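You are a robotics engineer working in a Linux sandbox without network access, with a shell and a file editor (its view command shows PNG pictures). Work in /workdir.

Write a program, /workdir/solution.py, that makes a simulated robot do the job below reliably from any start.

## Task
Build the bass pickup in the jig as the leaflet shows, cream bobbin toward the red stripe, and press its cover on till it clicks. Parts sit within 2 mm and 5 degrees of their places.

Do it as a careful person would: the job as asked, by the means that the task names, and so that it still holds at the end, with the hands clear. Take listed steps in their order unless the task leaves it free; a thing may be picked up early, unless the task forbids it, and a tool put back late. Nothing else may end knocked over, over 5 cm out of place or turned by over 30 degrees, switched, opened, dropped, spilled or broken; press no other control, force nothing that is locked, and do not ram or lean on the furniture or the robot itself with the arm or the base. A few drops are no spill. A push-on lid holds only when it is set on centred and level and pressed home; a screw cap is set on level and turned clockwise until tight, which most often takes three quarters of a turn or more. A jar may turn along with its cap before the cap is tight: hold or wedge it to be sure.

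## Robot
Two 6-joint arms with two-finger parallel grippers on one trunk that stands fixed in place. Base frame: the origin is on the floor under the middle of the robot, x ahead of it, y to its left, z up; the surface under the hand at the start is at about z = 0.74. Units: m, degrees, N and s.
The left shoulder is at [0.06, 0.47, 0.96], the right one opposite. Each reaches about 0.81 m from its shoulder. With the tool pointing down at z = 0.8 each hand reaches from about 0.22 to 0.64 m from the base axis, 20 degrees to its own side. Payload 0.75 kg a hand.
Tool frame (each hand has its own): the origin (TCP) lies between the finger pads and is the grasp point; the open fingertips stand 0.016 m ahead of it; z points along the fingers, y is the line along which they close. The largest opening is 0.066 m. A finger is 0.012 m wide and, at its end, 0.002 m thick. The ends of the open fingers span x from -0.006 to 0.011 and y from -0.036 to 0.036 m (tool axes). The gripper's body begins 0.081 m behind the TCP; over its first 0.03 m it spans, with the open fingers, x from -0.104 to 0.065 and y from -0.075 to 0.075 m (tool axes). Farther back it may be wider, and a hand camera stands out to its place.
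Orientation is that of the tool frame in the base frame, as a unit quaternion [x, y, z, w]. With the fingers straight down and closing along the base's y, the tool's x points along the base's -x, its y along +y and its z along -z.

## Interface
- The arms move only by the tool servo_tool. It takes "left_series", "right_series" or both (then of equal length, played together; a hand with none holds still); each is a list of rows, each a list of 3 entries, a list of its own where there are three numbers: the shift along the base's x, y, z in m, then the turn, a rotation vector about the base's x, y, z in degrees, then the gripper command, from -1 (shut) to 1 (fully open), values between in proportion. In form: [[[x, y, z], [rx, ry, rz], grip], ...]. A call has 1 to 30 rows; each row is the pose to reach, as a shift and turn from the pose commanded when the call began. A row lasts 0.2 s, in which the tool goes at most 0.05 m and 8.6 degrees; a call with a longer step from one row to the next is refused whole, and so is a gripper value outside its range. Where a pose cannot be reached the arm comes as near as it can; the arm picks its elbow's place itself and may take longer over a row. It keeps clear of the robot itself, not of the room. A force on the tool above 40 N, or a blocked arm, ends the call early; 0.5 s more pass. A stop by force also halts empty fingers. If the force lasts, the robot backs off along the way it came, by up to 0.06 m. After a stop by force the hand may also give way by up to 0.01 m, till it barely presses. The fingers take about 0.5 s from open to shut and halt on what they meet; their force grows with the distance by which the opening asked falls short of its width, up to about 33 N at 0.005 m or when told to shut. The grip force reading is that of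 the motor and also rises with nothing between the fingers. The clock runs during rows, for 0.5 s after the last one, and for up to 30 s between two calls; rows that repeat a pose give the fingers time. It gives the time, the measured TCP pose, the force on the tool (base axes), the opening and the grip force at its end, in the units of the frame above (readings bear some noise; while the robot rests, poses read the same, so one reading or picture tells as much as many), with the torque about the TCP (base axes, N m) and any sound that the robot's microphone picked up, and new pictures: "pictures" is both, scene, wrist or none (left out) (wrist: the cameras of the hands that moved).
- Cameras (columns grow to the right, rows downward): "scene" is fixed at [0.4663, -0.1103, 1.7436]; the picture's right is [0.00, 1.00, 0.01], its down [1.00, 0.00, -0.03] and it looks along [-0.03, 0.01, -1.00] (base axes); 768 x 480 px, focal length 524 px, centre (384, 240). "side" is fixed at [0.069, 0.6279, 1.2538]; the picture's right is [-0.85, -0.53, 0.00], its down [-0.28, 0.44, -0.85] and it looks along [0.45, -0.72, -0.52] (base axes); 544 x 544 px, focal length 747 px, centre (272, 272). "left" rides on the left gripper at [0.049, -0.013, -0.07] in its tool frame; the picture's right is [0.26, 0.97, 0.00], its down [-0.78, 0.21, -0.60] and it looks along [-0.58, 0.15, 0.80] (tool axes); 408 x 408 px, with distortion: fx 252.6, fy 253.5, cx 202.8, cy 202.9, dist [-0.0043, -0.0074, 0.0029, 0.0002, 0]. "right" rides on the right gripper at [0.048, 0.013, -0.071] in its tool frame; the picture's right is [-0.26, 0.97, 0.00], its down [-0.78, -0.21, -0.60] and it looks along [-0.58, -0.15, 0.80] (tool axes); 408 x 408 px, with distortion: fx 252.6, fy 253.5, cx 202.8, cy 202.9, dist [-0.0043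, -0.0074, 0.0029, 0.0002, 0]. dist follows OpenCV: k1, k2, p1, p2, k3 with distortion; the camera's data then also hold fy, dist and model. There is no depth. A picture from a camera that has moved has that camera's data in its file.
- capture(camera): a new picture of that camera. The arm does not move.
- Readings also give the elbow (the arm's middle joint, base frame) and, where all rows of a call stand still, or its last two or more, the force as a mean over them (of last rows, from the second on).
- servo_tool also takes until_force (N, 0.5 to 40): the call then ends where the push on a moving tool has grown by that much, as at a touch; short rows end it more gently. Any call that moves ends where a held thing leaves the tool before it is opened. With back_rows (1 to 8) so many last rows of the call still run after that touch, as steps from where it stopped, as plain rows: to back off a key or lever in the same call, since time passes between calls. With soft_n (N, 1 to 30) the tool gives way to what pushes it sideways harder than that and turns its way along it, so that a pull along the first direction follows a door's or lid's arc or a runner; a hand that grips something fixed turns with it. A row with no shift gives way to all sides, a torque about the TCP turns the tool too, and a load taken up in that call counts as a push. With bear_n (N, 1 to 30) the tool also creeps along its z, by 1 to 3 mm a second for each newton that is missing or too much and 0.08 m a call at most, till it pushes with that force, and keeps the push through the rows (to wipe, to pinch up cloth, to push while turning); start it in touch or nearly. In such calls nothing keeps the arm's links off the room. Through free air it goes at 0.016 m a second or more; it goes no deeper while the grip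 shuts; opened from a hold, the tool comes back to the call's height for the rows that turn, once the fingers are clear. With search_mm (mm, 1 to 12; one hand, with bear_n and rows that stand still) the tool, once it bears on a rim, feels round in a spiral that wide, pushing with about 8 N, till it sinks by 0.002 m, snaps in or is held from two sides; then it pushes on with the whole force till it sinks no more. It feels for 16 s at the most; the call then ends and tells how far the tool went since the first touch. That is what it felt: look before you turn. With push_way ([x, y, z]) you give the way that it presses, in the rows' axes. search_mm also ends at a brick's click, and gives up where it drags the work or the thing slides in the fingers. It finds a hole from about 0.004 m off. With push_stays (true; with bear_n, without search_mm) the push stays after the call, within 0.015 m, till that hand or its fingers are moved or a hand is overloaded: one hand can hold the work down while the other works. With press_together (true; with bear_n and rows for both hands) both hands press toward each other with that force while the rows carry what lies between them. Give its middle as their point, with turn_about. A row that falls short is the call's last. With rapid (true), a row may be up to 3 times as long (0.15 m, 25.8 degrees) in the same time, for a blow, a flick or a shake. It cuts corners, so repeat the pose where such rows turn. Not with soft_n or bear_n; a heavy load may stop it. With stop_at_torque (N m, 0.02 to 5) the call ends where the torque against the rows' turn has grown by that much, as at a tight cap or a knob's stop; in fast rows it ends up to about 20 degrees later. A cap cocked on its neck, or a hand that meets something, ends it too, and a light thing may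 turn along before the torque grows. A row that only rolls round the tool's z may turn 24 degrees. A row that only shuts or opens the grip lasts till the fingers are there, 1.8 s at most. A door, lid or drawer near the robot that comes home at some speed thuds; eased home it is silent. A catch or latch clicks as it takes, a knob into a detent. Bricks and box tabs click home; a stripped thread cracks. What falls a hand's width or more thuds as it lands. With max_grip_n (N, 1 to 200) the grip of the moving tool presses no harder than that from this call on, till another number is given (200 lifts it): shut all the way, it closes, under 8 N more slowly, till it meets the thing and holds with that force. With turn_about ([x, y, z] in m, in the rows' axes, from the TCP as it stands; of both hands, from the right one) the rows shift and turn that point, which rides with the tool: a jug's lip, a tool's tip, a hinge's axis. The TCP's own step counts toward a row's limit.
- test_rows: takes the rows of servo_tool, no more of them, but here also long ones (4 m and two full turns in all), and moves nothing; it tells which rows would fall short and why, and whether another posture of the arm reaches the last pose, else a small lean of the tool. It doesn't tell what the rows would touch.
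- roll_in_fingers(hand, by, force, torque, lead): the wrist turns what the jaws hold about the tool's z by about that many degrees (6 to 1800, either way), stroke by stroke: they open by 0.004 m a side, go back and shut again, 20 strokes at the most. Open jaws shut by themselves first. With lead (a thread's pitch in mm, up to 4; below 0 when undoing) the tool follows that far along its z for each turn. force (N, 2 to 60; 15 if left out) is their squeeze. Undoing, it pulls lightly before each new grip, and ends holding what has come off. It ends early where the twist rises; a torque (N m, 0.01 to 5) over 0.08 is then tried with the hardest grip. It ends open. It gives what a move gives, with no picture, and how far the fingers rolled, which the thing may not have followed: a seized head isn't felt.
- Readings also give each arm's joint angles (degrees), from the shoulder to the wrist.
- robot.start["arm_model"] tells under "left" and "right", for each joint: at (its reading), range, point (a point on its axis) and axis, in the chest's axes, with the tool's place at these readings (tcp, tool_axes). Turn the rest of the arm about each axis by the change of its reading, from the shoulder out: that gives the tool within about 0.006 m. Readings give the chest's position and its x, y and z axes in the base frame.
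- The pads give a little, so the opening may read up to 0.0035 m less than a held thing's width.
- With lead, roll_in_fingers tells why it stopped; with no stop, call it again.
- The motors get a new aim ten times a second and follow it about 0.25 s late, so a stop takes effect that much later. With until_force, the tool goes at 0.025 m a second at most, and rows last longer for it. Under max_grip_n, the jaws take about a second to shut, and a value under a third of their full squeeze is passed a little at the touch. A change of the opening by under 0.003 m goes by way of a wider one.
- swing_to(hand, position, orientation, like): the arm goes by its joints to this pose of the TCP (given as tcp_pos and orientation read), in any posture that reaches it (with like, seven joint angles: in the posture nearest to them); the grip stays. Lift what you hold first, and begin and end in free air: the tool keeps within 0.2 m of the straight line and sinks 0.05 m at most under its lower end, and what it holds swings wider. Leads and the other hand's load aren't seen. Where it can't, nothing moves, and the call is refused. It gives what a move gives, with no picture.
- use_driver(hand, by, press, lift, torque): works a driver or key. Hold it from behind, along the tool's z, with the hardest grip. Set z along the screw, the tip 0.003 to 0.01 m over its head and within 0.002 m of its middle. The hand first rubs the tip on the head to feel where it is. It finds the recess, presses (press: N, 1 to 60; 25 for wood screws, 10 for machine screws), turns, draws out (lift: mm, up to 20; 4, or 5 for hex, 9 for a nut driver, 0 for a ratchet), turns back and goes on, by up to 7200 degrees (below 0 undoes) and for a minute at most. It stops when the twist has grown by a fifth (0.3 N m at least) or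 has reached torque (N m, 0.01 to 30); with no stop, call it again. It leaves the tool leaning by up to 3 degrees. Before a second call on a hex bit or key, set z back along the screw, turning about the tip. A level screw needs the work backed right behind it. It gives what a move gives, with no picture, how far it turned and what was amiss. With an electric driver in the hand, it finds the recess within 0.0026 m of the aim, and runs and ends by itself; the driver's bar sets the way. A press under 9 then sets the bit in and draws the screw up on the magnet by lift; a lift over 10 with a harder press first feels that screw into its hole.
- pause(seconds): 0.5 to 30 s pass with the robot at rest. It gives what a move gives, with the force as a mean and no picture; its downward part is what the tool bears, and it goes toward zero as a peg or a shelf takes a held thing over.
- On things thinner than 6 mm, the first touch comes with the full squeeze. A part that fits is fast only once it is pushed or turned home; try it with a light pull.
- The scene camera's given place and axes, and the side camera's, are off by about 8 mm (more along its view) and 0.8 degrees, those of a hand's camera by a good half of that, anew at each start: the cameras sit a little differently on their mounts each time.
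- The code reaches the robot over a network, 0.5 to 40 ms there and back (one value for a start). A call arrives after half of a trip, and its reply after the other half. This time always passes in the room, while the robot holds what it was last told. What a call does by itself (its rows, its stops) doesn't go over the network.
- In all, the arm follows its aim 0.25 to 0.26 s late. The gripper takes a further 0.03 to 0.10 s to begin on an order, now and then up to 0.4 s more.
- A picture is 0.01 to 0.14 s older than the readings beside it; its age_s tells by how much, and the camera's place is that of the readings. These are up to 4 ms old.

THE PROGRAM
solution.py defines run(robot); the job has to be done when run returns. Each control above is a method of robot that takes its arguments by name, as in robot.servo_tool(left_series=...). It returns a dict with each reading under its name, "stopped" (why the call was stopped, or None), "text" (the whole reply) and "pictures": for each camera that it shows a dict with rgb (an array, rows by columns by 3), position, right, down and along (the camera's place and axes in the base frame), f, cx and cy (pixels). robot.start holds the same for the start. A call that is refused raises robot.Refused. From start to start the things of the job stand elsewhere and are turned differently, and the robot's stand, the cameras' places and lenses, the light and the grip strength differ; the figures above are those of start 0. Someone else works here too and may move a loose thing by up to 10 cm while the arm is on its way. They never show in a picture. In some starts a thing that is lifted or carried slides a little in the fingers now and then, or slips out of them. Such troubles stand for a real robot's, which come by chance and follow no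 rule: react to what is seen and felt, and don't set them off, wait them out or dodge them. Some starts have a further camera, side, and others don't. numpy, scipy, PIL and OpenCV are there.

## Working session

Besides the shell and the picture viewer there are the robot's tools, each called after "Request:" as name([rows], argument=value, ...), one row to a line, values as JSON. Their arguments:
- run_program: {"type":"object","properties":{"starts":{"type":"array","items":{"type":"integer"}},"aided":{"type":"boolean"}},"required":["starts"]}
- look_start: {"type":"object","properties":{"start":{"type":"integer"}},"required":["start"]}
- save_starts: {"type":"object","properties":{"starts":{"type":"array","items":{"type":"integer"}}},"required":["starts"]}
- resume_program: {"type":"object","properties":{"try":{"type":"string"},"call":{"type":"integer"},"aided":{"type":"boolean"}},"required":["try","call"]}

Start 0 reads:
time: 0.0
left_tcp_pos: [0.3279, 0.1344, 1.0267]
left_orientation: [0.001, 1.0, 0.004, -0.003]
left_wrist_force: [-0.4, 1.0, 0.1]
left_moment: [0.0, 0.0, -0.02]
left_width: 0.066
left_grasp_force: 0.1
left_joint angles: [51.4, 14.3, 0.0, 77.4, 0.0, 88.9, 51.3]
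left_elbow: [0.1418, 0.367, 1.236]
right_tcp_pos: [0.3079, -0.1758, 1.0865]
right_orientation: [0.0, 1.0, -0.004, -0.002]
right_wrist_force: [0.2, 0.1, 0.1]
right_moment: [0.01, 0.02, 0.02]
right_width: 0.066
right_grasp_force: 0.0
right_joint angles: [50.0, 5.6, 0.0, 78.0, -0.1, 96.9, 49.9]
right_elbow: [0.1171, -0.402, 1.2529]
chest position: [0.0001, 0.0, 0.96]
chest axes: [[1.0, 0.0, 0.0], [0.0, 1.0, 0.0], [0.0, 0.0, 1.0]]
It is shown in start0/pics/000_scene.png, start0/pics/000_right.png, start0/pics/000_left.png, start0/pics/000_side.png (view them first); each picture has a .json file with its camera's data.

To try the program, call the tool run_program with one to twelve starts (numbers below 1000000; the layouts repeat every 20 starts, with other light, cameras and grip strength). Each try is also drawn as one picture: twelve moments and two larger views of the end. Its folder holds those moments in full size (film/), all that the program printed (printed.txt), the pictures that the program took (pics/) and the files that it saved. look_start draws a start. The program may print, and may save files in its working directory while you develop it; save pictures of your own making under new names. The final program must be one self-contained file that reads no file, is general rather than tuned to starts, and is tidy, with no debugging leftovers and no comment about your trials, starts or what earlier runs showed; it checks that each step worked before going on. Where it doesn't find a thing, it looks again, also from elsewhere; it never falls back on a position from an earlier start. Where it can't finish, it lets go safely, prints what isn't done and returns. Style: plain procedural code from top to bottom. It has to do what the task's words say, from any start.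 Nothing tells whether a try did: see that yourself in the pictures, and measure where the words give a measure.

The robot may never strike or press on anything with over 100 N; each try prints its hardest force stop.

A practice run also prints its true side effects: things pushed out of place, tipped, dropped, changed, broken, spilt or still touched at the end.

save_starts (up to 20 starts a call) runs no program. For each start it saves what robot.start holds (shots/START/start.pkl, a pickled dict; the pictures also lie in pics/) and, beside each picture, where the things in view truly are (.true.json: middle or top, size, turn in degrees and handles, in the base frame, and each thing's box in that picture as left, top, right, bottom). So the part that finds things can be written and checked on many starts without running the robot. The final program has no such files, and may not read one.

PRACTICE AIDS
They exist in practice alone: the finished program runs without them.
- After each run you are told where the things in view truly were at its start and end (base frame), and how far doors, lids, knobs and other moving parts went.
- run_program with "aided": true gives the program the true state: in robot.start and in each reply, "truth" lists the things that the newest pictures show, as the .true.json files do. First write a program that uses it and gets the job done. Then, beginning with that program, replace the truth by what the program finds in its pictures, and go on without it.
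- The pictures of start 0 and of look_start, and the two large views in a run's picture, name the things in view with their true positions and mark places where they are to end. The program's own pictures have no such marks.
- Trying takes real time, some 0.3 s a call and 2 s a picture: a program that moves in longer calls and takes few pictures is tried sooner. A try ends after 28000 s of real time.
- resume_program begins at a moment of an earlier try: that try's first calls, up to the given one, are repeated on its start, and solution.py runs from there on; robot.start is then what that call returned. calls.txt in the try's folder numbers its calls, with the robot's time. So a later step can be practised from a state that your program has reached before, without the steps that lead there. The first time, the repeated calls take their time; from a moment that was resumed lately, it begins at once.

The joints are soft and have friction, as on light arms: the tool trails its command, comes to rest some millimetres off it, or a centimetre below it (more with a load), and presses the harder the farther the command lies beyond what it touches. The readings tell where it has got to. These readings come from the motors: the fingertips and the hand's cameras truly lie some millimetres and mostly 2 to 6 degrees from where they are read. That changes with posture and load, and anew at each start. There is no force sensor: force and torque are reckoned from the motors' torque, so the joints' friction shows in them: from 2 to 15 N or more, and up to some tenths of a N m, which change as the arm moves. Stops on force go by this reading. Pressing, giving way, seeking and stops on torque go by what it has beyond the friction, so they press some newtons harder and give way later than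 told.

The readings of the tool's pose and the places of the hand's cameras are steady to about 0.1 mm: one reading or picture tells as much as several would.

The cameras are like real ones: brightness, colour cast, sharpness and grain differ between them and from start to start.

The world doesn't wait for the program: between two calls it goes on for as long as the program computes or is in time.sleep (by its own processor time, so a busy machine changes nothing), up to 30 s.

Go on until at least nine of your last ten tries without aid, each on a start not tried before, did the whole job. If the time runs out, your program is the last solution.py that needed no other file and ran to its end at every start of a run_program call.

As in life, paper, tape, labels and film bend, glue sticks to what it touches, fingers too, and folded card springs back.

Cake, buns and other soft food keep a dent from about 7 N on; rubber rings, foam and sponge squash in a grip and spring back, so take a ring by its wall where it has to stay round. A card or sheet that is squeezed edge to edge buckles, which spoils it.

```bash
cd /workdir; ls -laR . | head -50; for f in start0/pics/*.json; do echo $f; cat $f; echo; done; nproc; free -g; python3 -c "import cv2, scipy, numpy; print(cv2.__version__, scipy.__version__, numpy.__version__)"
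```

```text
.:
total 16
drwxr-xr-x  4 agent agent 4096 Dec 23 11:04 .
drwxr-xr-x 22 root  root  4096 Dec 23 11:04 ..
drwxr-xr-x  2 agent agent 4096 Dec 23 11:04 pics
drwxr-xr-x  3 agent agent 4096 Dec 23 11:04 start0

./pics:
total 8
drwxr-xr-x 2 agent agent 4096 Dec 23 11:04 .
drwxr-xr-x 4 agent agent 4096 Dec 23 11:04 ..

./start0:
total 12
drwxr-xr-x 3 agent agent 4096 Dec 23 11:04 .
drwxr-xr-x 4 agent agent 4096 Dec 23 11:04 ..
drwxr-xr-x 2 agent agent 4096 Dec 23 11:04 pics

./start0/pics:
total 1580
drwxr-xr-x 2 agent agent   4096 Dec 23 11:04 .
drwxr-xr-x 3 agent agent   4096 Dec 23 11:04 ..
-rw-r--r-- 1 agent agent    275 Jan  1  1970 000_left.json
-rw-r--r-- 1 agent agent 276631 Jan  1  1970 000_left.png
-rw-r--r-- 1 agent agent    278 Jan  1  1970 000_right.json
-rw-r--r-- 1 agent agent 221296 Jan  1  1970 000_right.png
-rw-r--r-- 1 agent agent    194 Jan  1  1970 000_scene.json
-rw-r--r-- 1 agent agent 568150 Jan  1  1970 000_scene.png
-rw-r--r-- 1 agent agent    196 Jan  1  1970 000_side.json
-rw-r--r-- 1 agent agent 518504 Jan  1  1970 000_side.png
start0/pics/000_left.json
{"position": [0.2796, 0.1203, 1.0978], "right": [-0.2555, 0.9668, 0.0116], "down": [0.7795, 0.1989, 0.594], "along": [0.572, 0.1607, -0.8044], "f": 252.6, "cx": 202.8, "cy": 202.9, "fy": 253.5, "dist": [-0.0043, -0.0074, 0.0029, 0.0002, 0], "model": "radial", "age_s": 0.048}
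start0/pics/000_right.json
{"position": [0.2601, -0.1628, 1.1573], "right": [0.256, 0.9666, -0.0082], "down": [0.7773, -0.2008, 0.5963], "along": [0.5748, -0.159, -0.8027], "f": 252.6, "cx": 202.8, "cy": 202.9, "fy": 253.5, "dist": [-0.0043, -0.0074, 0.0029, 0.0002, 0], "model": "radial", "age_s": 0.046}
start0/pics/000_scene.json
{"position": [0.4663, -0.1103, 1.7436], "right": [0.0, 1.0, 0.0094], "down": [0.9995, 0.0003, -0.0302], "along": [-0.0302, 0.0094, -0.9995], "f": 524.4, "cx": 384.0, "cy": 240.0, "age_s": 0.048}
start0/pics/000_side.json
{"position": [0.069, 0.6279, 1.2538], "right": [-0.8467, -0.5321, 0.0], "down": [-0.2769, 0.4405, -0.854], "along": [0.4544, -0.723, -0.5203], "f": 747.3, "cx": 272.0, "cy": 272.0, "age_s": 0.044}
2
               total        used        free      shared  buff/cache   available
Mem:               3           0           3           0           0           3
Swap:              0           0           0
4.12.0 1.16.1 2.3.5
```

View /workdir/start0/pics/000_scene.png

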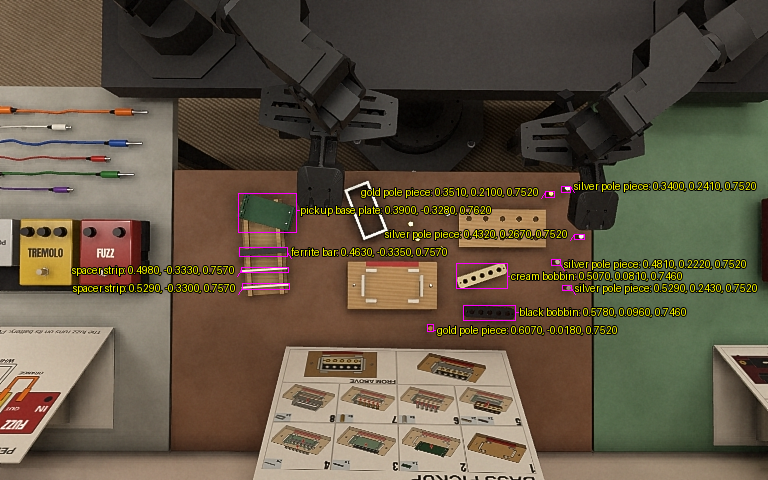

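View /workdir/start0/pics/000_right.png

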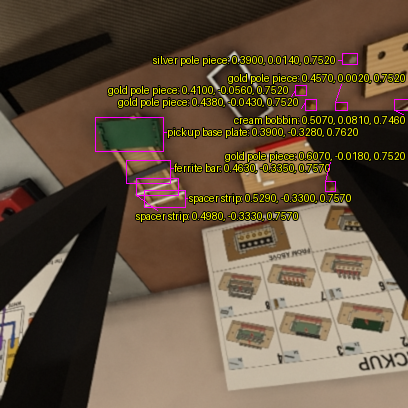

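View /workdir/start0/pics/000_left.png

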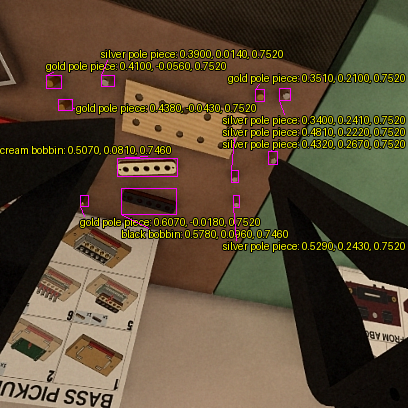

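View /workdir/start0/pics/000_side.png

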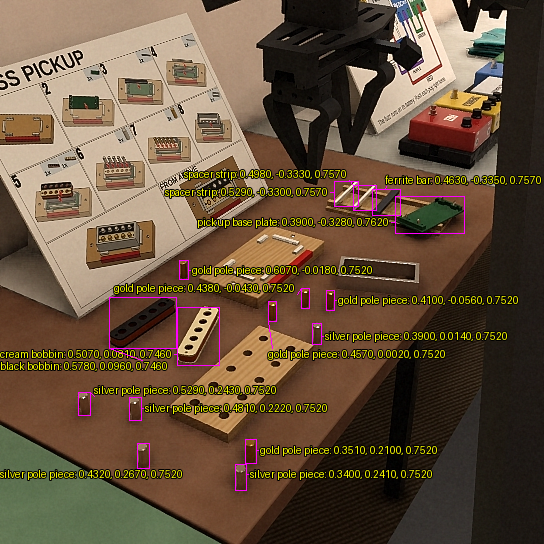

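Request:
save_starts(starts=[0,1,2,3,4,5,6,7,8,9,10,11,12,13,14,15,16,17,18,19])

```text
shots/0: start.pkl, pics/000_scene.true.json, pics/000_right.true.json, pics/000_left.true.json, pics/000_side.true.json
shots/1: start.pkl, pics/000_scene.true.json, pics/000_right.true.json, pics/000_left.true.json, pics/000_side.true.json
shots/2: start.pkl, pics/000_scene.true.json, pics/000_right.true.json, pics/000_left.true.json, pics/000_side.true.json
shots/3: start.pkl, pics/000_scene.true.json, pics/000_right.true.json, pics/000_left.true.json, pics/000_side.true.json
shots/4: start.pkl, pics/000_scene.true.json, pics/000_right.true.json, pics/000_left.true.json, pics/000_side.true.json
shots/5: start.pkl, pics/000_scene.true.json, pics/000_right.true.json, pics/000_left.true.json, pics/000_side.true.json
shots/6: start.pkl, pics/000_scene.true.json, pics/000_right.true.json, pics/000_left.true.json, pics/000_side.true.json
shots/7: start.pkl, pics/000_scene.true.json, pics/000_right.true.json, pics/000_left.true.json, pics/000_side.true.json
shots/8: start.pkl, pics/000_scene.true.json, pics/000_right.true.json, pics/000_left.true.json, pics/000_side.true.json
shots/9: start.pkl, pics/000_scene.true.json, pics/000_right.true.json, pics/000_left.true.json, pics/000_side.true.json
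shots/10: start.pkl, pics/000_scene.true.json, pics/000_right.true.json, pics/000_left.true.json, pics/000_side.true.json
shots/11: start.pkl, pics/000_scene.true.json, pics/000_right.true.json, pics/000_left.true.json, pics/000_side.true.json
shots/12: start.pkl, pics/000_scene.true.json, pics/000_right.true.json, pics/000_left.true.json, pics/000_side.true.json
shots/13: start.pkl, pics/000_scene.true.json, pics/000_right.true.json, pics/000_left.true.json, pics/000_side.true.json
shots/14: start.pkl, pics/000_scene.true.json, pics/000_right.true.json, pics/000_left.true.json, pics/000_side.true.json
shots/15: start.pkl, pics/000_scene.true.json, pics/000_right.true.json, pics/000_left.true.json, pics/000_side.true.json
shots/16: start.pkl, pics/000_scene.true.json, pics/000_right.true.json, pics/000_left.true.json, pics/000_side.true.json
shots/17: start.pkl, pics/000_scene.true.json, pics/000_right.true.json, pics/000_left.true.json, pics/000_side.true.json
shots/18: start.pkl, pics/000_scene.true.json, pics/000_right.true.json, pics/000_left.true.json, pics/000_side.true.json
shots/19: start.pkl, pics/000_scene.true.json, pics/000_right.true.json, pics/000_left.true.json, pics/000_side.true.json
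```

```bash
cd /workdir; ls -R shots/0; for f in shots/0/pics/*.true.json; do echo $f; cat $f; echo; done; python3 -c "
import pickle
d=pickle.load(open('shots/0/start.pkl','rb'))
for k,v in d.items():
    if k!='pictures': print(k,':',v)
for k,v in d['pictures'].items(): print(k,{a:(b if a!='rgb' else b.shape) for a,b in v.items()})
"
```

```text
shots/0:
pics
start.pkl

shots/0/pics:
000_left.json
000_left.png
000_left.true.json
000_right.json
000_right.png
000_right.true.json
000_scene.json
000_scene.png
000_scene.true.json
000_side.json
000_side.png
000_side.true.json
shots/0/pics/000_left.true.json
{"time_s": 0.0, "things": [{"name": "pickup base plate", "centre": [0.39, -0.328, 0.762], "size": [0.102, 0.049, 0.016], "yaw": 75.0, "tilt": 0, "foot_top_z": [0.754, 0.769]}, {"name": "ferrite bar", "centre": [0.463, -0.335, 0.757], "size": [0.088, 0.012, 0.006], "yaw": -86.0, "tilt": 0, "foot_top_z": [0.754, 0.76]}, {"name": "spacer strip", "centre": [0.498, -0.333, 0.757], "size": [0.088, 0.004, 0.006], "yaw": -86.0, "tilt": 0, "foot_top_z": [0.754, 0.76]}, {"name": "spacer strip", "centre": [0.529, -0.33, 0.757], "size": [0.088, 0.004, 0.006], "yaw": -86.0, "tilt": 0, "foot_top_z": [0.754, 0.76]}, {"name": "cream bobbin", "centre": [0.507, 0.081, 0.746], "size": [0.096, 0.021, 0.013], "yaw": 109.0, "tilt": 0, "foot_top_z": [0.74, 0.753], "box": [117, 158, 177, 176]}, {"name": "gold pole piece", "centre": [0.607, -0.018, 0.752], "size": [0.01, 0.009, 0.024], "yaw": 19.0, "tilt": 0, "foot_top_z": [0.74, 0.763], "box": [80, 195, 88, 206]}, {"name": "gold pole piece", "centre": [0.438, -0.043, 0.752], "size": [0.01, 0.009, 0.024], "yaw": 79.0, "tilt": 0, "foot_top_z": [0.74, 0.763], "box": [58, 99, 72, 110]}, {"name": "gold pole piece", "centre": [0.351, 0.21, 0.752], "size":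 [0.01, 0.009, 0.024], "yaw": -38.0, "tilt": 0, "foot_top_z": [0.74, 0.763], "box": [255, 89, 264, 101]}, {"name": "gold pole piece", "centre": [0.457, 0.002, 0.752], "size": [0.01, 0.009, 0.024], "yaw": 164.0, "tilt": 0, "foot_top_z": [0.74, 0.763]}, {"name": "gold pole piece", "centre": [0.41, -0.056, 0.752], "size": [0.01, 0.009, 0.024], "yaw": 173.0, "tilt": 0, "foot_top_z": [0.74, 0.763], "box": [46, 75, 61, 88]}, {"name": "black bobbin", "centre": [0.578, 0.096, 0.746], "size": [0.096, 0.021, 0.013], "yaw": 87.0, "tilt": 0, "foot_top_z": [0.74, 0.753], "box": [121, 188, 176, 214]}, {"name": "silver pole piece", "centre": [0.432, 0.267, 0.752], "size": [0.01, 0.009, 0.024], "yaw": 112.0, "tilt": 0, "foot_top_z": [0.74, 0.763], "box": [268, 151, 277, 164]}, {"name": "silver pole piece", "centre": [0.481, 0.222, 0.752], "size": [0.01, 0.009, 0.024], "yaw": -19.0, "tilt": 0, "foot_top_z": [0.74, 0.763], "box": [231, 170, 238, 182]}, {"name": "silver pole piece", "centre": [0.34, 0.241, 0.752], "size": [0.01, 0.009, 0.024], "yaw": -109.0, "tilt": 0, "foot_top_z": [0.74, 0.763], "box": [279, 88, 290, 100]}, {"name": "silver pole piece", "centre": [0.39, 0.014, 0.752], "size": [0.01, 0.009, 0.024], "yaw": -129.0, "tilt": 0, "foot_top_z": [0.74, 0.763], "box": [101, 75, 114, 86]}, {"name": "silver pole piece", "centre": [0.529, 0.243, 0.752], "size": [0.01, 0.009, 0.024], "yaw": 61.0, "tilt": 0, "foot_top_z": [0.74, 0.763], "box": [233, 195, 239, 207]}]}
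shots/0/pics/000_right.true.json
{"time_s": 0.0, "things": [{"name": "pickup base plate", "centre": [0.39, -0.328, 0.762], "size": [0.102, 0.049, 0.016], "yaw": 75.0, "tilt": 0, "foot_top_z": [0.754, 0.769], "box": [95, 117, 163, 151]}, {"name": "ferrite bar", "centre": [0.463, -0.335, 0.757], "size": [0.088, 0.012, 0.006], "yaw": -86.0, "tilt": 0, "foot_top_z": [0.754, 0.76], "box": [126, 160, 170, 183]}, {"name": "spacer strip", "centre": [0.498, -0.333, 0.757], "size": [0.088, 0.004, 0.006], "yaw": -86.0, "tilt": 0, "foot_top_z": [0.754, 0.76], "box": [136, 178, 178, 195]}, {"name": "spacer strip", "centre": [0.529, -0.33, 0.757], "size": [0.088, 0.004, 0.006], "yaw": -86.0, "tilt": 0, "foot_top_z": [0.754, 0.76], "box": [144, 190, 185, 207]}, {"name": "cream bobbin", "centre": [0.507, 0.081, 0.746], "size": [0.096, 0.021, 0.013], "yaw": 109.0, "tilt": 0, "foot_top_z": [0.74, 0.753], "box": [394, 99, 413, 110]}, {"name": "gold pole piece", "centre": [0.607, -0.018, 0.752], "size": [0.01, 0.009, 0.024], "yaw": 19.0, "tilt": 0, "foot_top_z": [0.74, 0.763], "box": [325, 181, 335, 191]}, {"name": "gold pole piece", "centre": [0.438, -0.043, 0.752], "size": [0.01, 0.009, 0.024], "yaw": 79.0, "tilt": 0, "foot_top_z": [0.74, 0.763], "box": [305, 99, 316, 110]}, {"name": "gold pole piece", "centre": [0.351, 0.21, 0.752], "size": [0.01, 0.009, 0.024], "yaw": -38.0, "tilt": 0, "foot_top_z": [0.74, 0.763]}, {"name": "gold pole piece", "centre": [0.457, 0.002, 0.752], "size": [0.01, 0.009, 0.024], "yaw": 164.0, "tilt": 0, "foot_top_z": [0.74, 0.763], "box": [335, 102, 347, 110]}, {"name": "gold pole piece", "centre": [0.41, -0.056, 0.752], "size": [0.01, 0.009, 0.024], "yaw": 173.0, "tilt": 0, "foot_top_z": [0.74, 0.763], "box": [295, 85, 306, 95]}, {"name": "black bobbin", "centre":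 [0.578, 0.096, 0.746], "size": [0.096, 0.021, 0.013], "yaw": 87.0, "tilt": 0, "foot_top_z": [0.74, 0.753]}, {"name": "silver pole piece", "centre": [0.432, 0.267, 0.752], "size": [0.01, 0.009, 0.024], "yaw": 112.0, "tilt": 0, "foot_top_z": [0.74, 0.763]}, {"name": "silver pole piece", "centre": [0.481, 0.222, 0.752], "size": [0.01, 0.009, 0.024], "yaw": -19.0, "tilt": 0, "foot_top_z": [0.74, 0.763]}, {"name": "silver pole piece", "centre": [0.34, 0.241, 0.752], "size": [0.01, 0.009, 0.024], "yaw": -109.0, "tilt": 0, "foot_top_z": [0.74, 0.763]}, {"name": "silver pole piece", "centre": [0.39, 0.014, 0.752], "size": [0.01, 0.009, 0.024], "yaw": -129.0, "tilt": 0, "foot_top_z": [0.74, 0.763], "box": [342, 53, 357, 64]}, {"name": "silver pole piece", "centre": [0.529, 0.243, 0.752], "size": [0.01, 0.009, 0.024], "yaw": 61.0, "tilt": 0, "foot_top_z": [0.74, 0.763]}]}
shots/0/pics/000_scene.true.json
{"time_s": 0.0, "things": [{"name": "pickup base plate", "centre": [0.39, -0.328, 0.762], "size": [0.102, 0.049, 0.016], "yaw": 75.0, "tilt": 0, "foot_top_z": [0.754, 0.769], "box": [238, 193, 296, 232]}, {"name": "ferrite bar", "centre": [0.463, -0.335, 0.757], "size": [0.088, 0.012, 0.006], "yaw": -86.0, "tilt": 0, "foot_top_z": [0.754, 0.76], "box": [239, 247, 287, 256]}, {"name": "spacer strip", "centre": [0.498, -0.333, 0.757], "size": [0.088, 0.004, 0.006], "yaw": -86.0, "tilt": 0, "foot_top_z": [0.754, 0.76], "box": [241, 267, 288, 272]}, {"name": "spacer strip", "centre": [0.529, -0.33, 0.757], "size": [0.088, 0.004, 0.006], "yaw": -86.0, "tilt": 0, "foot_top_z": [0.754, 0.76], "box": [242, 283, 289, 289]}, {"name": "cream bobbin", "centre": [0.507, 0.081, 0.746], "size": [0.096, 0.021, 0.013], "yaw": 109.0, "tilt": 0, "foot_top_z": [0.74, 0.753], "box": [456, 263, 507, 288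]}, {"name": "gold pole piece", "centre": [0.607, -0.018, 0.752], "size": [0.01, 0.009, 0.024], "yaw": 19.0, "tilt": 0, "foot_top_z": [0.74, 0.763], "box": [427, 324, 433, 331]}, {"name": "gold pole piece", "centre": [0.438, -0.043, 0.752], "size": [0.01, 0.009, 0.024], "yaw": 79.0, "tilt": 0, "foot_top_z": [0.74, 0.763]}, {"name": "gold pole piece", "centre": [0.351, 0.21, 0.752], "size": [0.01, 0.009, 0.024], "yaw": -38.0, "tilt": 0, "foot_top_z": [0.74, 0.763], "box": [545, 191, 554, 197]}, {"name": "gold pole piece", "centre": [0.457, 0.002, 0.752], "size": [0.01, 0.009, 0.024], "yaw": 164.0, "tilt": 0, "foot_top_z": [0.74, 0.763]}, {"name": "gold pole piece", "centre": [0.41, -0.056, 0.752], "size": [0.01, 0.009, 0.024], "yaw": 173.0, "tilt": 0, "foot_top_z": [0.74, 0.763]}, {"name": "black bobbin", "centre": [0.578, 0.096, 0.746], "size": [0.096, 0.021, 0.013], "yaw": 87.0, "tilt": 0, "foot_top_z": [0.74, 0.753], "box": [463, 305, 515, 320]}, {"name": "silver pole piece", "centre": [0.432, 0.267, 0.752], "size": [0.01, 0.009, 0.024], "yaw": 112.0, "tilt": 0, "foot_top_z": [0.74, 0.763], "box": [574, 234, 584, 239]}, {"name": "silver pole piece", "centre": [0.481, 0.222, 0.752], "size": [0.01, 0.009, 0.024], "yaw": -19.0, "tilt": 0, "foot_top_z": [0.74, 0.763], "box": [551, 259, 560, 265]}, {"name": "silver pole piece", "centre": [0.34, 0.241, 0.752], "size": [0.01, 0.009, 0.024], "yaw": -109.0, "tilt": 0, "foot_top_z": [0.74, 0.763], "box": [561, 186, 570, 192]}, {"name": "silver pole piece", "centre": [0.39, 0.014, 0.752], "size": [0.01, 0.009, 0.024], "yaw": -129.0, "tilt": 0, "foot_top_z": [0.74, 0.763]}, {"name": "silver pole piece", "centre": [0.529, 0.243, 0.752], "size": [0.01, 0.009, 0.024], "yaw": 61.0, "tilt": 0, "foot_top_z": [0.74, 0.763], "box": [562,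 285, 571, 290]}]}
shots/0/pics/000_side.true.json
{"time_s": 0.0, "things": [{"name": "pickup base plate", "centre": [0.39, -0.328, 0.762], "size": [0.102, 0.049, 0.016], "yaw": 75.0, "tilt": 0, "foot_top_z": [0.754, 0.769], "box": [395, 196, 464, 233]}, {"name": "ferrite bar", "centre": [0.463, -0.335, 0.757], "size": [0.088, 0.012, 0.006], "yaw": -86.0, "tilt": 0, "foot_top_z": [0.754, 0.76], "box": [372, 189, 400, 215]}, {"name": "spacer strip", "centre": [0.498, -0.333, 0.757], "size": [0.088, 0.004, 0.006], "yaw": -86.0, "tilt": 0, "foot_top_z": [0.754, 0.76], "box": [353, 185, 376, 210]}, {"name": "spacer strip", "centre": [0.529, -0.33, 0.757], "size": [0.088, 0.004, 0.006], "yaw": -86.0, "tilt": 0, "foot_top_z": [0.754, 0.76], "box": [334, 181, 358, 206]}, {"name": "cream bobbin", "centre": [0.507, 0.081, 0.746], "size": [0.096, 0.021, 0.013], "yaw": 109.0, "tilt": 0, "foot_top_z": [0.74, 0.753], "box": [177, 307, 219, 365]}, {"name": "gold pole piece", "centre": [0.607, -0.018, 0.752], "size": [0.01, 0.009, 0.024], "yaw": 19.0, "tilt": 0, "foot_top_z": [0.74, 0.763], "box": [179, 260, 188, 279]}, {"name": "gold pole piece", "centre": [0.438, -0.043, 0.752], "size": [0.01, 0.009, 0.024], "yaw": 79.0, "tilt": 0, "foot_top_z": [0.74, 0.763], "box": [301, 288, 309, 308]}, {"name": "gold pole piece", "centre": [0.351, 0.21, 0.752], "size": [0.01, 0.009, 0.024], "yaw": -38.0, "tilt": 0, "foot_top_z": [0.74, 0.763], "box": [245, 439, 256, 463]}, {"name": "gold pole piece", "centre": [0.457, 0.002, 0.752], "size": [0.01, 0.009, 0.024], "yaw": 164.0, "tilt": 0, "foot_top_z": [0.74, 0.763], "box": [268, 301, 276, 321]}, {"name": "gold pole piece", "centre": [0.41, -0.056, 0.752], "size": [0.01, 0.009, 0.024], "yaw": 173.0, "tilt": 0, "foot_top_z": [0.74, 0.763], "box": [326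, 290, 334, 310]}, {"name": "black bobbin", "centre": [0.578, 0.096, 0.746], "size": [0.096, 0.021, 0.013], "yaw": 87.0, "tilt": 0, "foot_top_z": [0.74, 0.753], "box": [109, 297, 176, 348]}, {"name": "silver pole piece", "centre": [0.432, 0.267, 0.752], "size": [0.01, 0.009, 0.024], "yaw": 112.0, "tilt": 0, "foot_top_z": [0.74, 0.763], "box": [137, 443, 149, 468]}, {"name": "silver pole piece", "centre": [0.481, 0.222, 0.752], "size": [0.01, 0.009, 0.024], "yaw": -19.0, "tilt": 0, "foot_top_z": [0.74, 0.763], "box": [129, 397, 141, 420]}, {"name": "silver pole piece", "centre": [0.34, 0.241, 0.752], "size": [0.01, 0.009, 0.024], "yaw": -109.0, "tilt": 0, "foot_top_z": [0.74, 0.763], "box": [235, 464, 246, 490]}, {"name": "silver pole piece", "centre": [0.39, 0.014, 0.752], "size": [0.01, 0.009, 0.024], "yaw": -129.0, "tilt": 0, "foot_top_z": [0.74, 0.763], "box": [312, 323, 321, 344]}, {"name": "silver pole piece", "centre": [0.529, 0.243, 0.752], "size": [0.01, 0.009, 0.024], "yaw": 61.0, "tilt": 0, "foot_top_z": [0.74, 0.763], "box": [78, 392, 90, 415]}]}
stopped : None
text : time: 0.0
left_tcp_pos: [0.3279, 0.1344, 1.0267]
left_orientation: [0.001, 1.0, 0.004, -0.003]
left_wrist_force: [-0.4, 1.0, 0.1]
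left_moment: [0.0, 0.0, -0.02]
left_width: 0.066
left_grasp_force: 0.1
left_joint angles: [51.4, 14.3, 0.0, 77.4, 0.0, 88.9, 51.3]
left_elbow: [0.1418, 0.367, 1.236]
right_tcp_pos: [0.3079, -0.1758, 1.0865]
right_orientation: [0.0, 1.0, -0.004, -0.002]
right_wrist_force: [0.2, 0.1, 0.1]
right_moment: [0.01, 0.02, 0.02]
right_width: 0.066
right_grasp_force: 0.0
right_joint angles: [50.0, 5.6, 0.0, 78.0, -0.1, 96.9, 49.9]
right_elbow: [0.1171, -0.402, 1.2529]
chest position: [0.0001, 0.0, 0.96]
chest axes: [[1.0, 0.0, 0.0], [0.0, 1.0, 0.0], [0.0, 0.0, 1.0]]
time : 0.0
left_tcp_pos : [0.3279, 0.1344, 1.0267]
left_orientation : [0.001, 1.0, 0.004, -0.003]
left_wrist_force : [-0.4, 1.0, 0.1]
left_moment : [0.0, 0.0, -0.02]
left_width : 0.066
left_grasp_force : 0.1
left_joint angles : [51.4, 14.3, 0.0, 77.4, 0.0, 88.9, 51.3]
left_elbow : [0.1418, 0.367, 1.236]
right_tcp_pos : [0.3079, -0.1758, 1.0865]
right_orientation : [0.0, 1.0, -0.004, -0.002]
right_wrist_force : [0.2, 0.1, 0.1]
right_moment : [0.01, 0.02, 0.02]
right_width : 0.066
right_grasp_force : 0.0
right_joint angles : [50.0, 5.6, 0.0, 78.0, -0.1, 96.9, 49.9]
right_elbow : [0.1171, -0.402, 1.2529]
chest position : [0.0001, 0.0, 0.96]
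chest axes : [[1.0, 0.0, 0.0], [0.0, 1.0, 0.0], [0.0, 0.0, 1.0]]
arm_model : {'left': {'at': [51.4, 14.33, 0.0, 77.44, 0.02, 88.93, 51.28], 'range': [[-175.0, 175.0], [-104.0, 70.0], [0.0, 0.0], [2.0, 178.0], [-175.0, 175.0], [-105.0, 126.0], [-175.0, 175.0]], 'point': [[0.06, 0.47, -0.048], [0.06, 0.47, 0.0], [0.06, 0.47, 0.0], [0.1423, 0.3669, 0.2759], [0.267, 0.2106, 0.2697], [0.3294, 0.1325, 0.2666], [0.3286, 0.1335, 0.1619]], 'axis': [[0.0, 0.0, -1.0], [0.7816, 0.6238, 0.0], [0.0, 0.0, 0.0], [0.7816, 0.6238, 0.0], [-0.6235, 0.7812, 0.031], [0.7815, 0.6238, -0.0004], [0.008, -0.0094, 0.9999]], 'slides': [False, False, False, False, False, False, False], 'tcp': [0.3279, 0.1344, 0.0669], 'tool_axes': [[-1.0, 0.0013, 0.0072], [0.0013, 1.0, 0.0094], [-0.0072, 0.0094, -0.9999]]}, 'right': {'at': [49.97, 5.57, 0.0, 78.05, -0.11, 96.92, 49.93], 'range': [[-175.0, 175.0], [-104.0, 70.0], [0.0, 0.0], [2.0, 178.0], [-175.0, 175.0], [-105.0, 126.0], [-175.0, 175.0]], 'point': [[0.06, -0.47, -0.0481], [0.06, -0.47, 0.0], [0.06, -0.47, 0.0], [0.1169, -0.4023, 0.2928], [0.2447, -0.2501, 0.315], [0.3086, -0.174, 0.3261], [0.3082, -0.1749, 0.2214]], 'axis': [[0.0, 0.0, 1.0], [-0.7657, 0.6432, 0.0], [0.0, 0.0, 0.0], [-0.7657, 0.6432, 0.0], [0.6393, 0.7609, 0.1111], [-0.7655, 0.6434, -0.002], [-0.0045, -0.0085, -1.0]], 'slides': [False, False, False, False, False, False, False], 'tcp': [0.3078, -0.1757, 0.1264], 'tool_axes': [[-1.0, 0.0005, 0.0037], [0.0004, 1.0, -0.0085], [-0.0037, -0.0085, -1.0]]}}
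scene {'position': array([ 0.4663, -0.1103,  1.7436]), 'right': array([0.    , 1.    , 0.0094]), 'down': array([ 9.995e-01,  3.000e-04, -3.020e-02]), 'along': array([-0.0302,  0.0094, -0.9995]), 'f': 524.4, 'cx': 384.0, 'cy': 240.0, 'age_s': 0.048, 'rgb': (480, 768, 3)}
right {'position': array([ 0.2601, -0.1628,  1.1573]), 'right': array([ 0.256 ,  0.9666, -0.0082]), 'down': array([ 0.7773, -0.2008,  0.5963]), 'along': array([ 0.5748, -0.159 , -0.8027]), 'f': 252.6, 'cx': 202.8, 'cy': 202.9, 'fy': 253.5, 'dist': array([-0.0043, -0.0074,  0.0029,  0.0002,  0.    ]), 'model': 'radial', 'age_s': 0.046, 'rgb': (408, 408, 3)}
left {'position': array([0.2796, 0.1203, 1.0978]), 'right': array([-0.2555,  0.9668,  0.0116]), 'down': array([0.7795, 0.1989, 0.594 ]), 'along': array([ 0.572 ,  0.1607, -0.8044]), 'f': 252.6, 'cx': 202.8, 'cy': 202.9, 'fy': 253.5, 'dist': array([-0.0043, -0.0074,  0.0029,  0.0002,  0.    ]), 'model': 'radial', 'age_s': 0.048, 'rgb': (408, 408, 3)}
side {'position': array([0.069 , 0.6279, 1.2538]), 'right': array([-0.8467, -0.5321,  0.    ]), 'down': array([-0.2769,  0.4405, -0.854 ]), 'along': array([ 0.4544, -0.723 , -0.5203]), 'f': 747.3, 'cx': 272.0, 'cy': 272.0, 'age_s': 0.044, 'rgb': (544, 544, 3)}
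```

```bash
cd /workdir; mkdir -p v; cat > common.py <<'E'
import pickle, json, numpy as np, cv2
from PIL import Image
def load(s): return pickle.load(open(f'/workdir/shots/{s}/start.pkl','rb'))
def truth(s): return json.load(open(f'/workdir/shots/{s}/pics/000_scene.true.json'))['things']
def save(n,a): Image.fromarray(np.clip(a,0,255).astype(np.uint8)).save(f'/workdir/v/{n}.png')
def up(a,k,m=cv2.INTER_CUBIC): return cv2.resize(a,None,fx=k,fy=k,interpolation=m)
E
python3 -c "
from common import *
ims=[load(s)['pictures']['scene']['rgb'][120:480,130:640] for s in range(20)]
for j in range(0,20,6):
    l=ims[j:j+6]
    while len(l)<6: l.append(ims[0]*0)
    save(f'sc{j}',np.vstack([np.hstack(l[i:i+3]) for i in (0,3)]))
d=load(0)
save('leaf0',up(d['pictures']['side']['rgb'][0:310,0:290],4))
save('sc0big',up(d['pictures']['scene']['rgb'][160:480,220:620],4))
for s in range(20): print(s,list(load(s)['pictures']))
"
```

```text
0 ['scene', 'right', 'left', 'side']
1 ['scene', 'right', 'left', 'side']
2 ['scene', 'right', 'left', 'side']
3 ['scene', 'right', 'left', 'side']
4 ['scene', 'right', 'left', 'side']
5 ['scene', 'right', 'left', 'side']
6 ['scene', 'right', 'left', 'side']
7 ['scene', 'right', 'left', 'side']
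8 ['scene', 'right', 'left', 'side']
9 ['scene', 'right', 'left', 'side']
10 ['scene', 'right', 'left', 'side']
11 ['scene', 'right', 'left', 'side']
12 ['scene', 'right', 'left', 'side']
13 ['scene', 'right', 'left', 'side']
14 ['scene', 'right', 'left', 'side']
15 ['scene', 'right', 'left', 'side']
16 ['scene', 'right', 'left', 'side']
17 ['scene', 'right', 'left', 'side']
18 ['scene', 'right', 'left', 'side']
19 ['scene', 'right', 'left', 'side']
```

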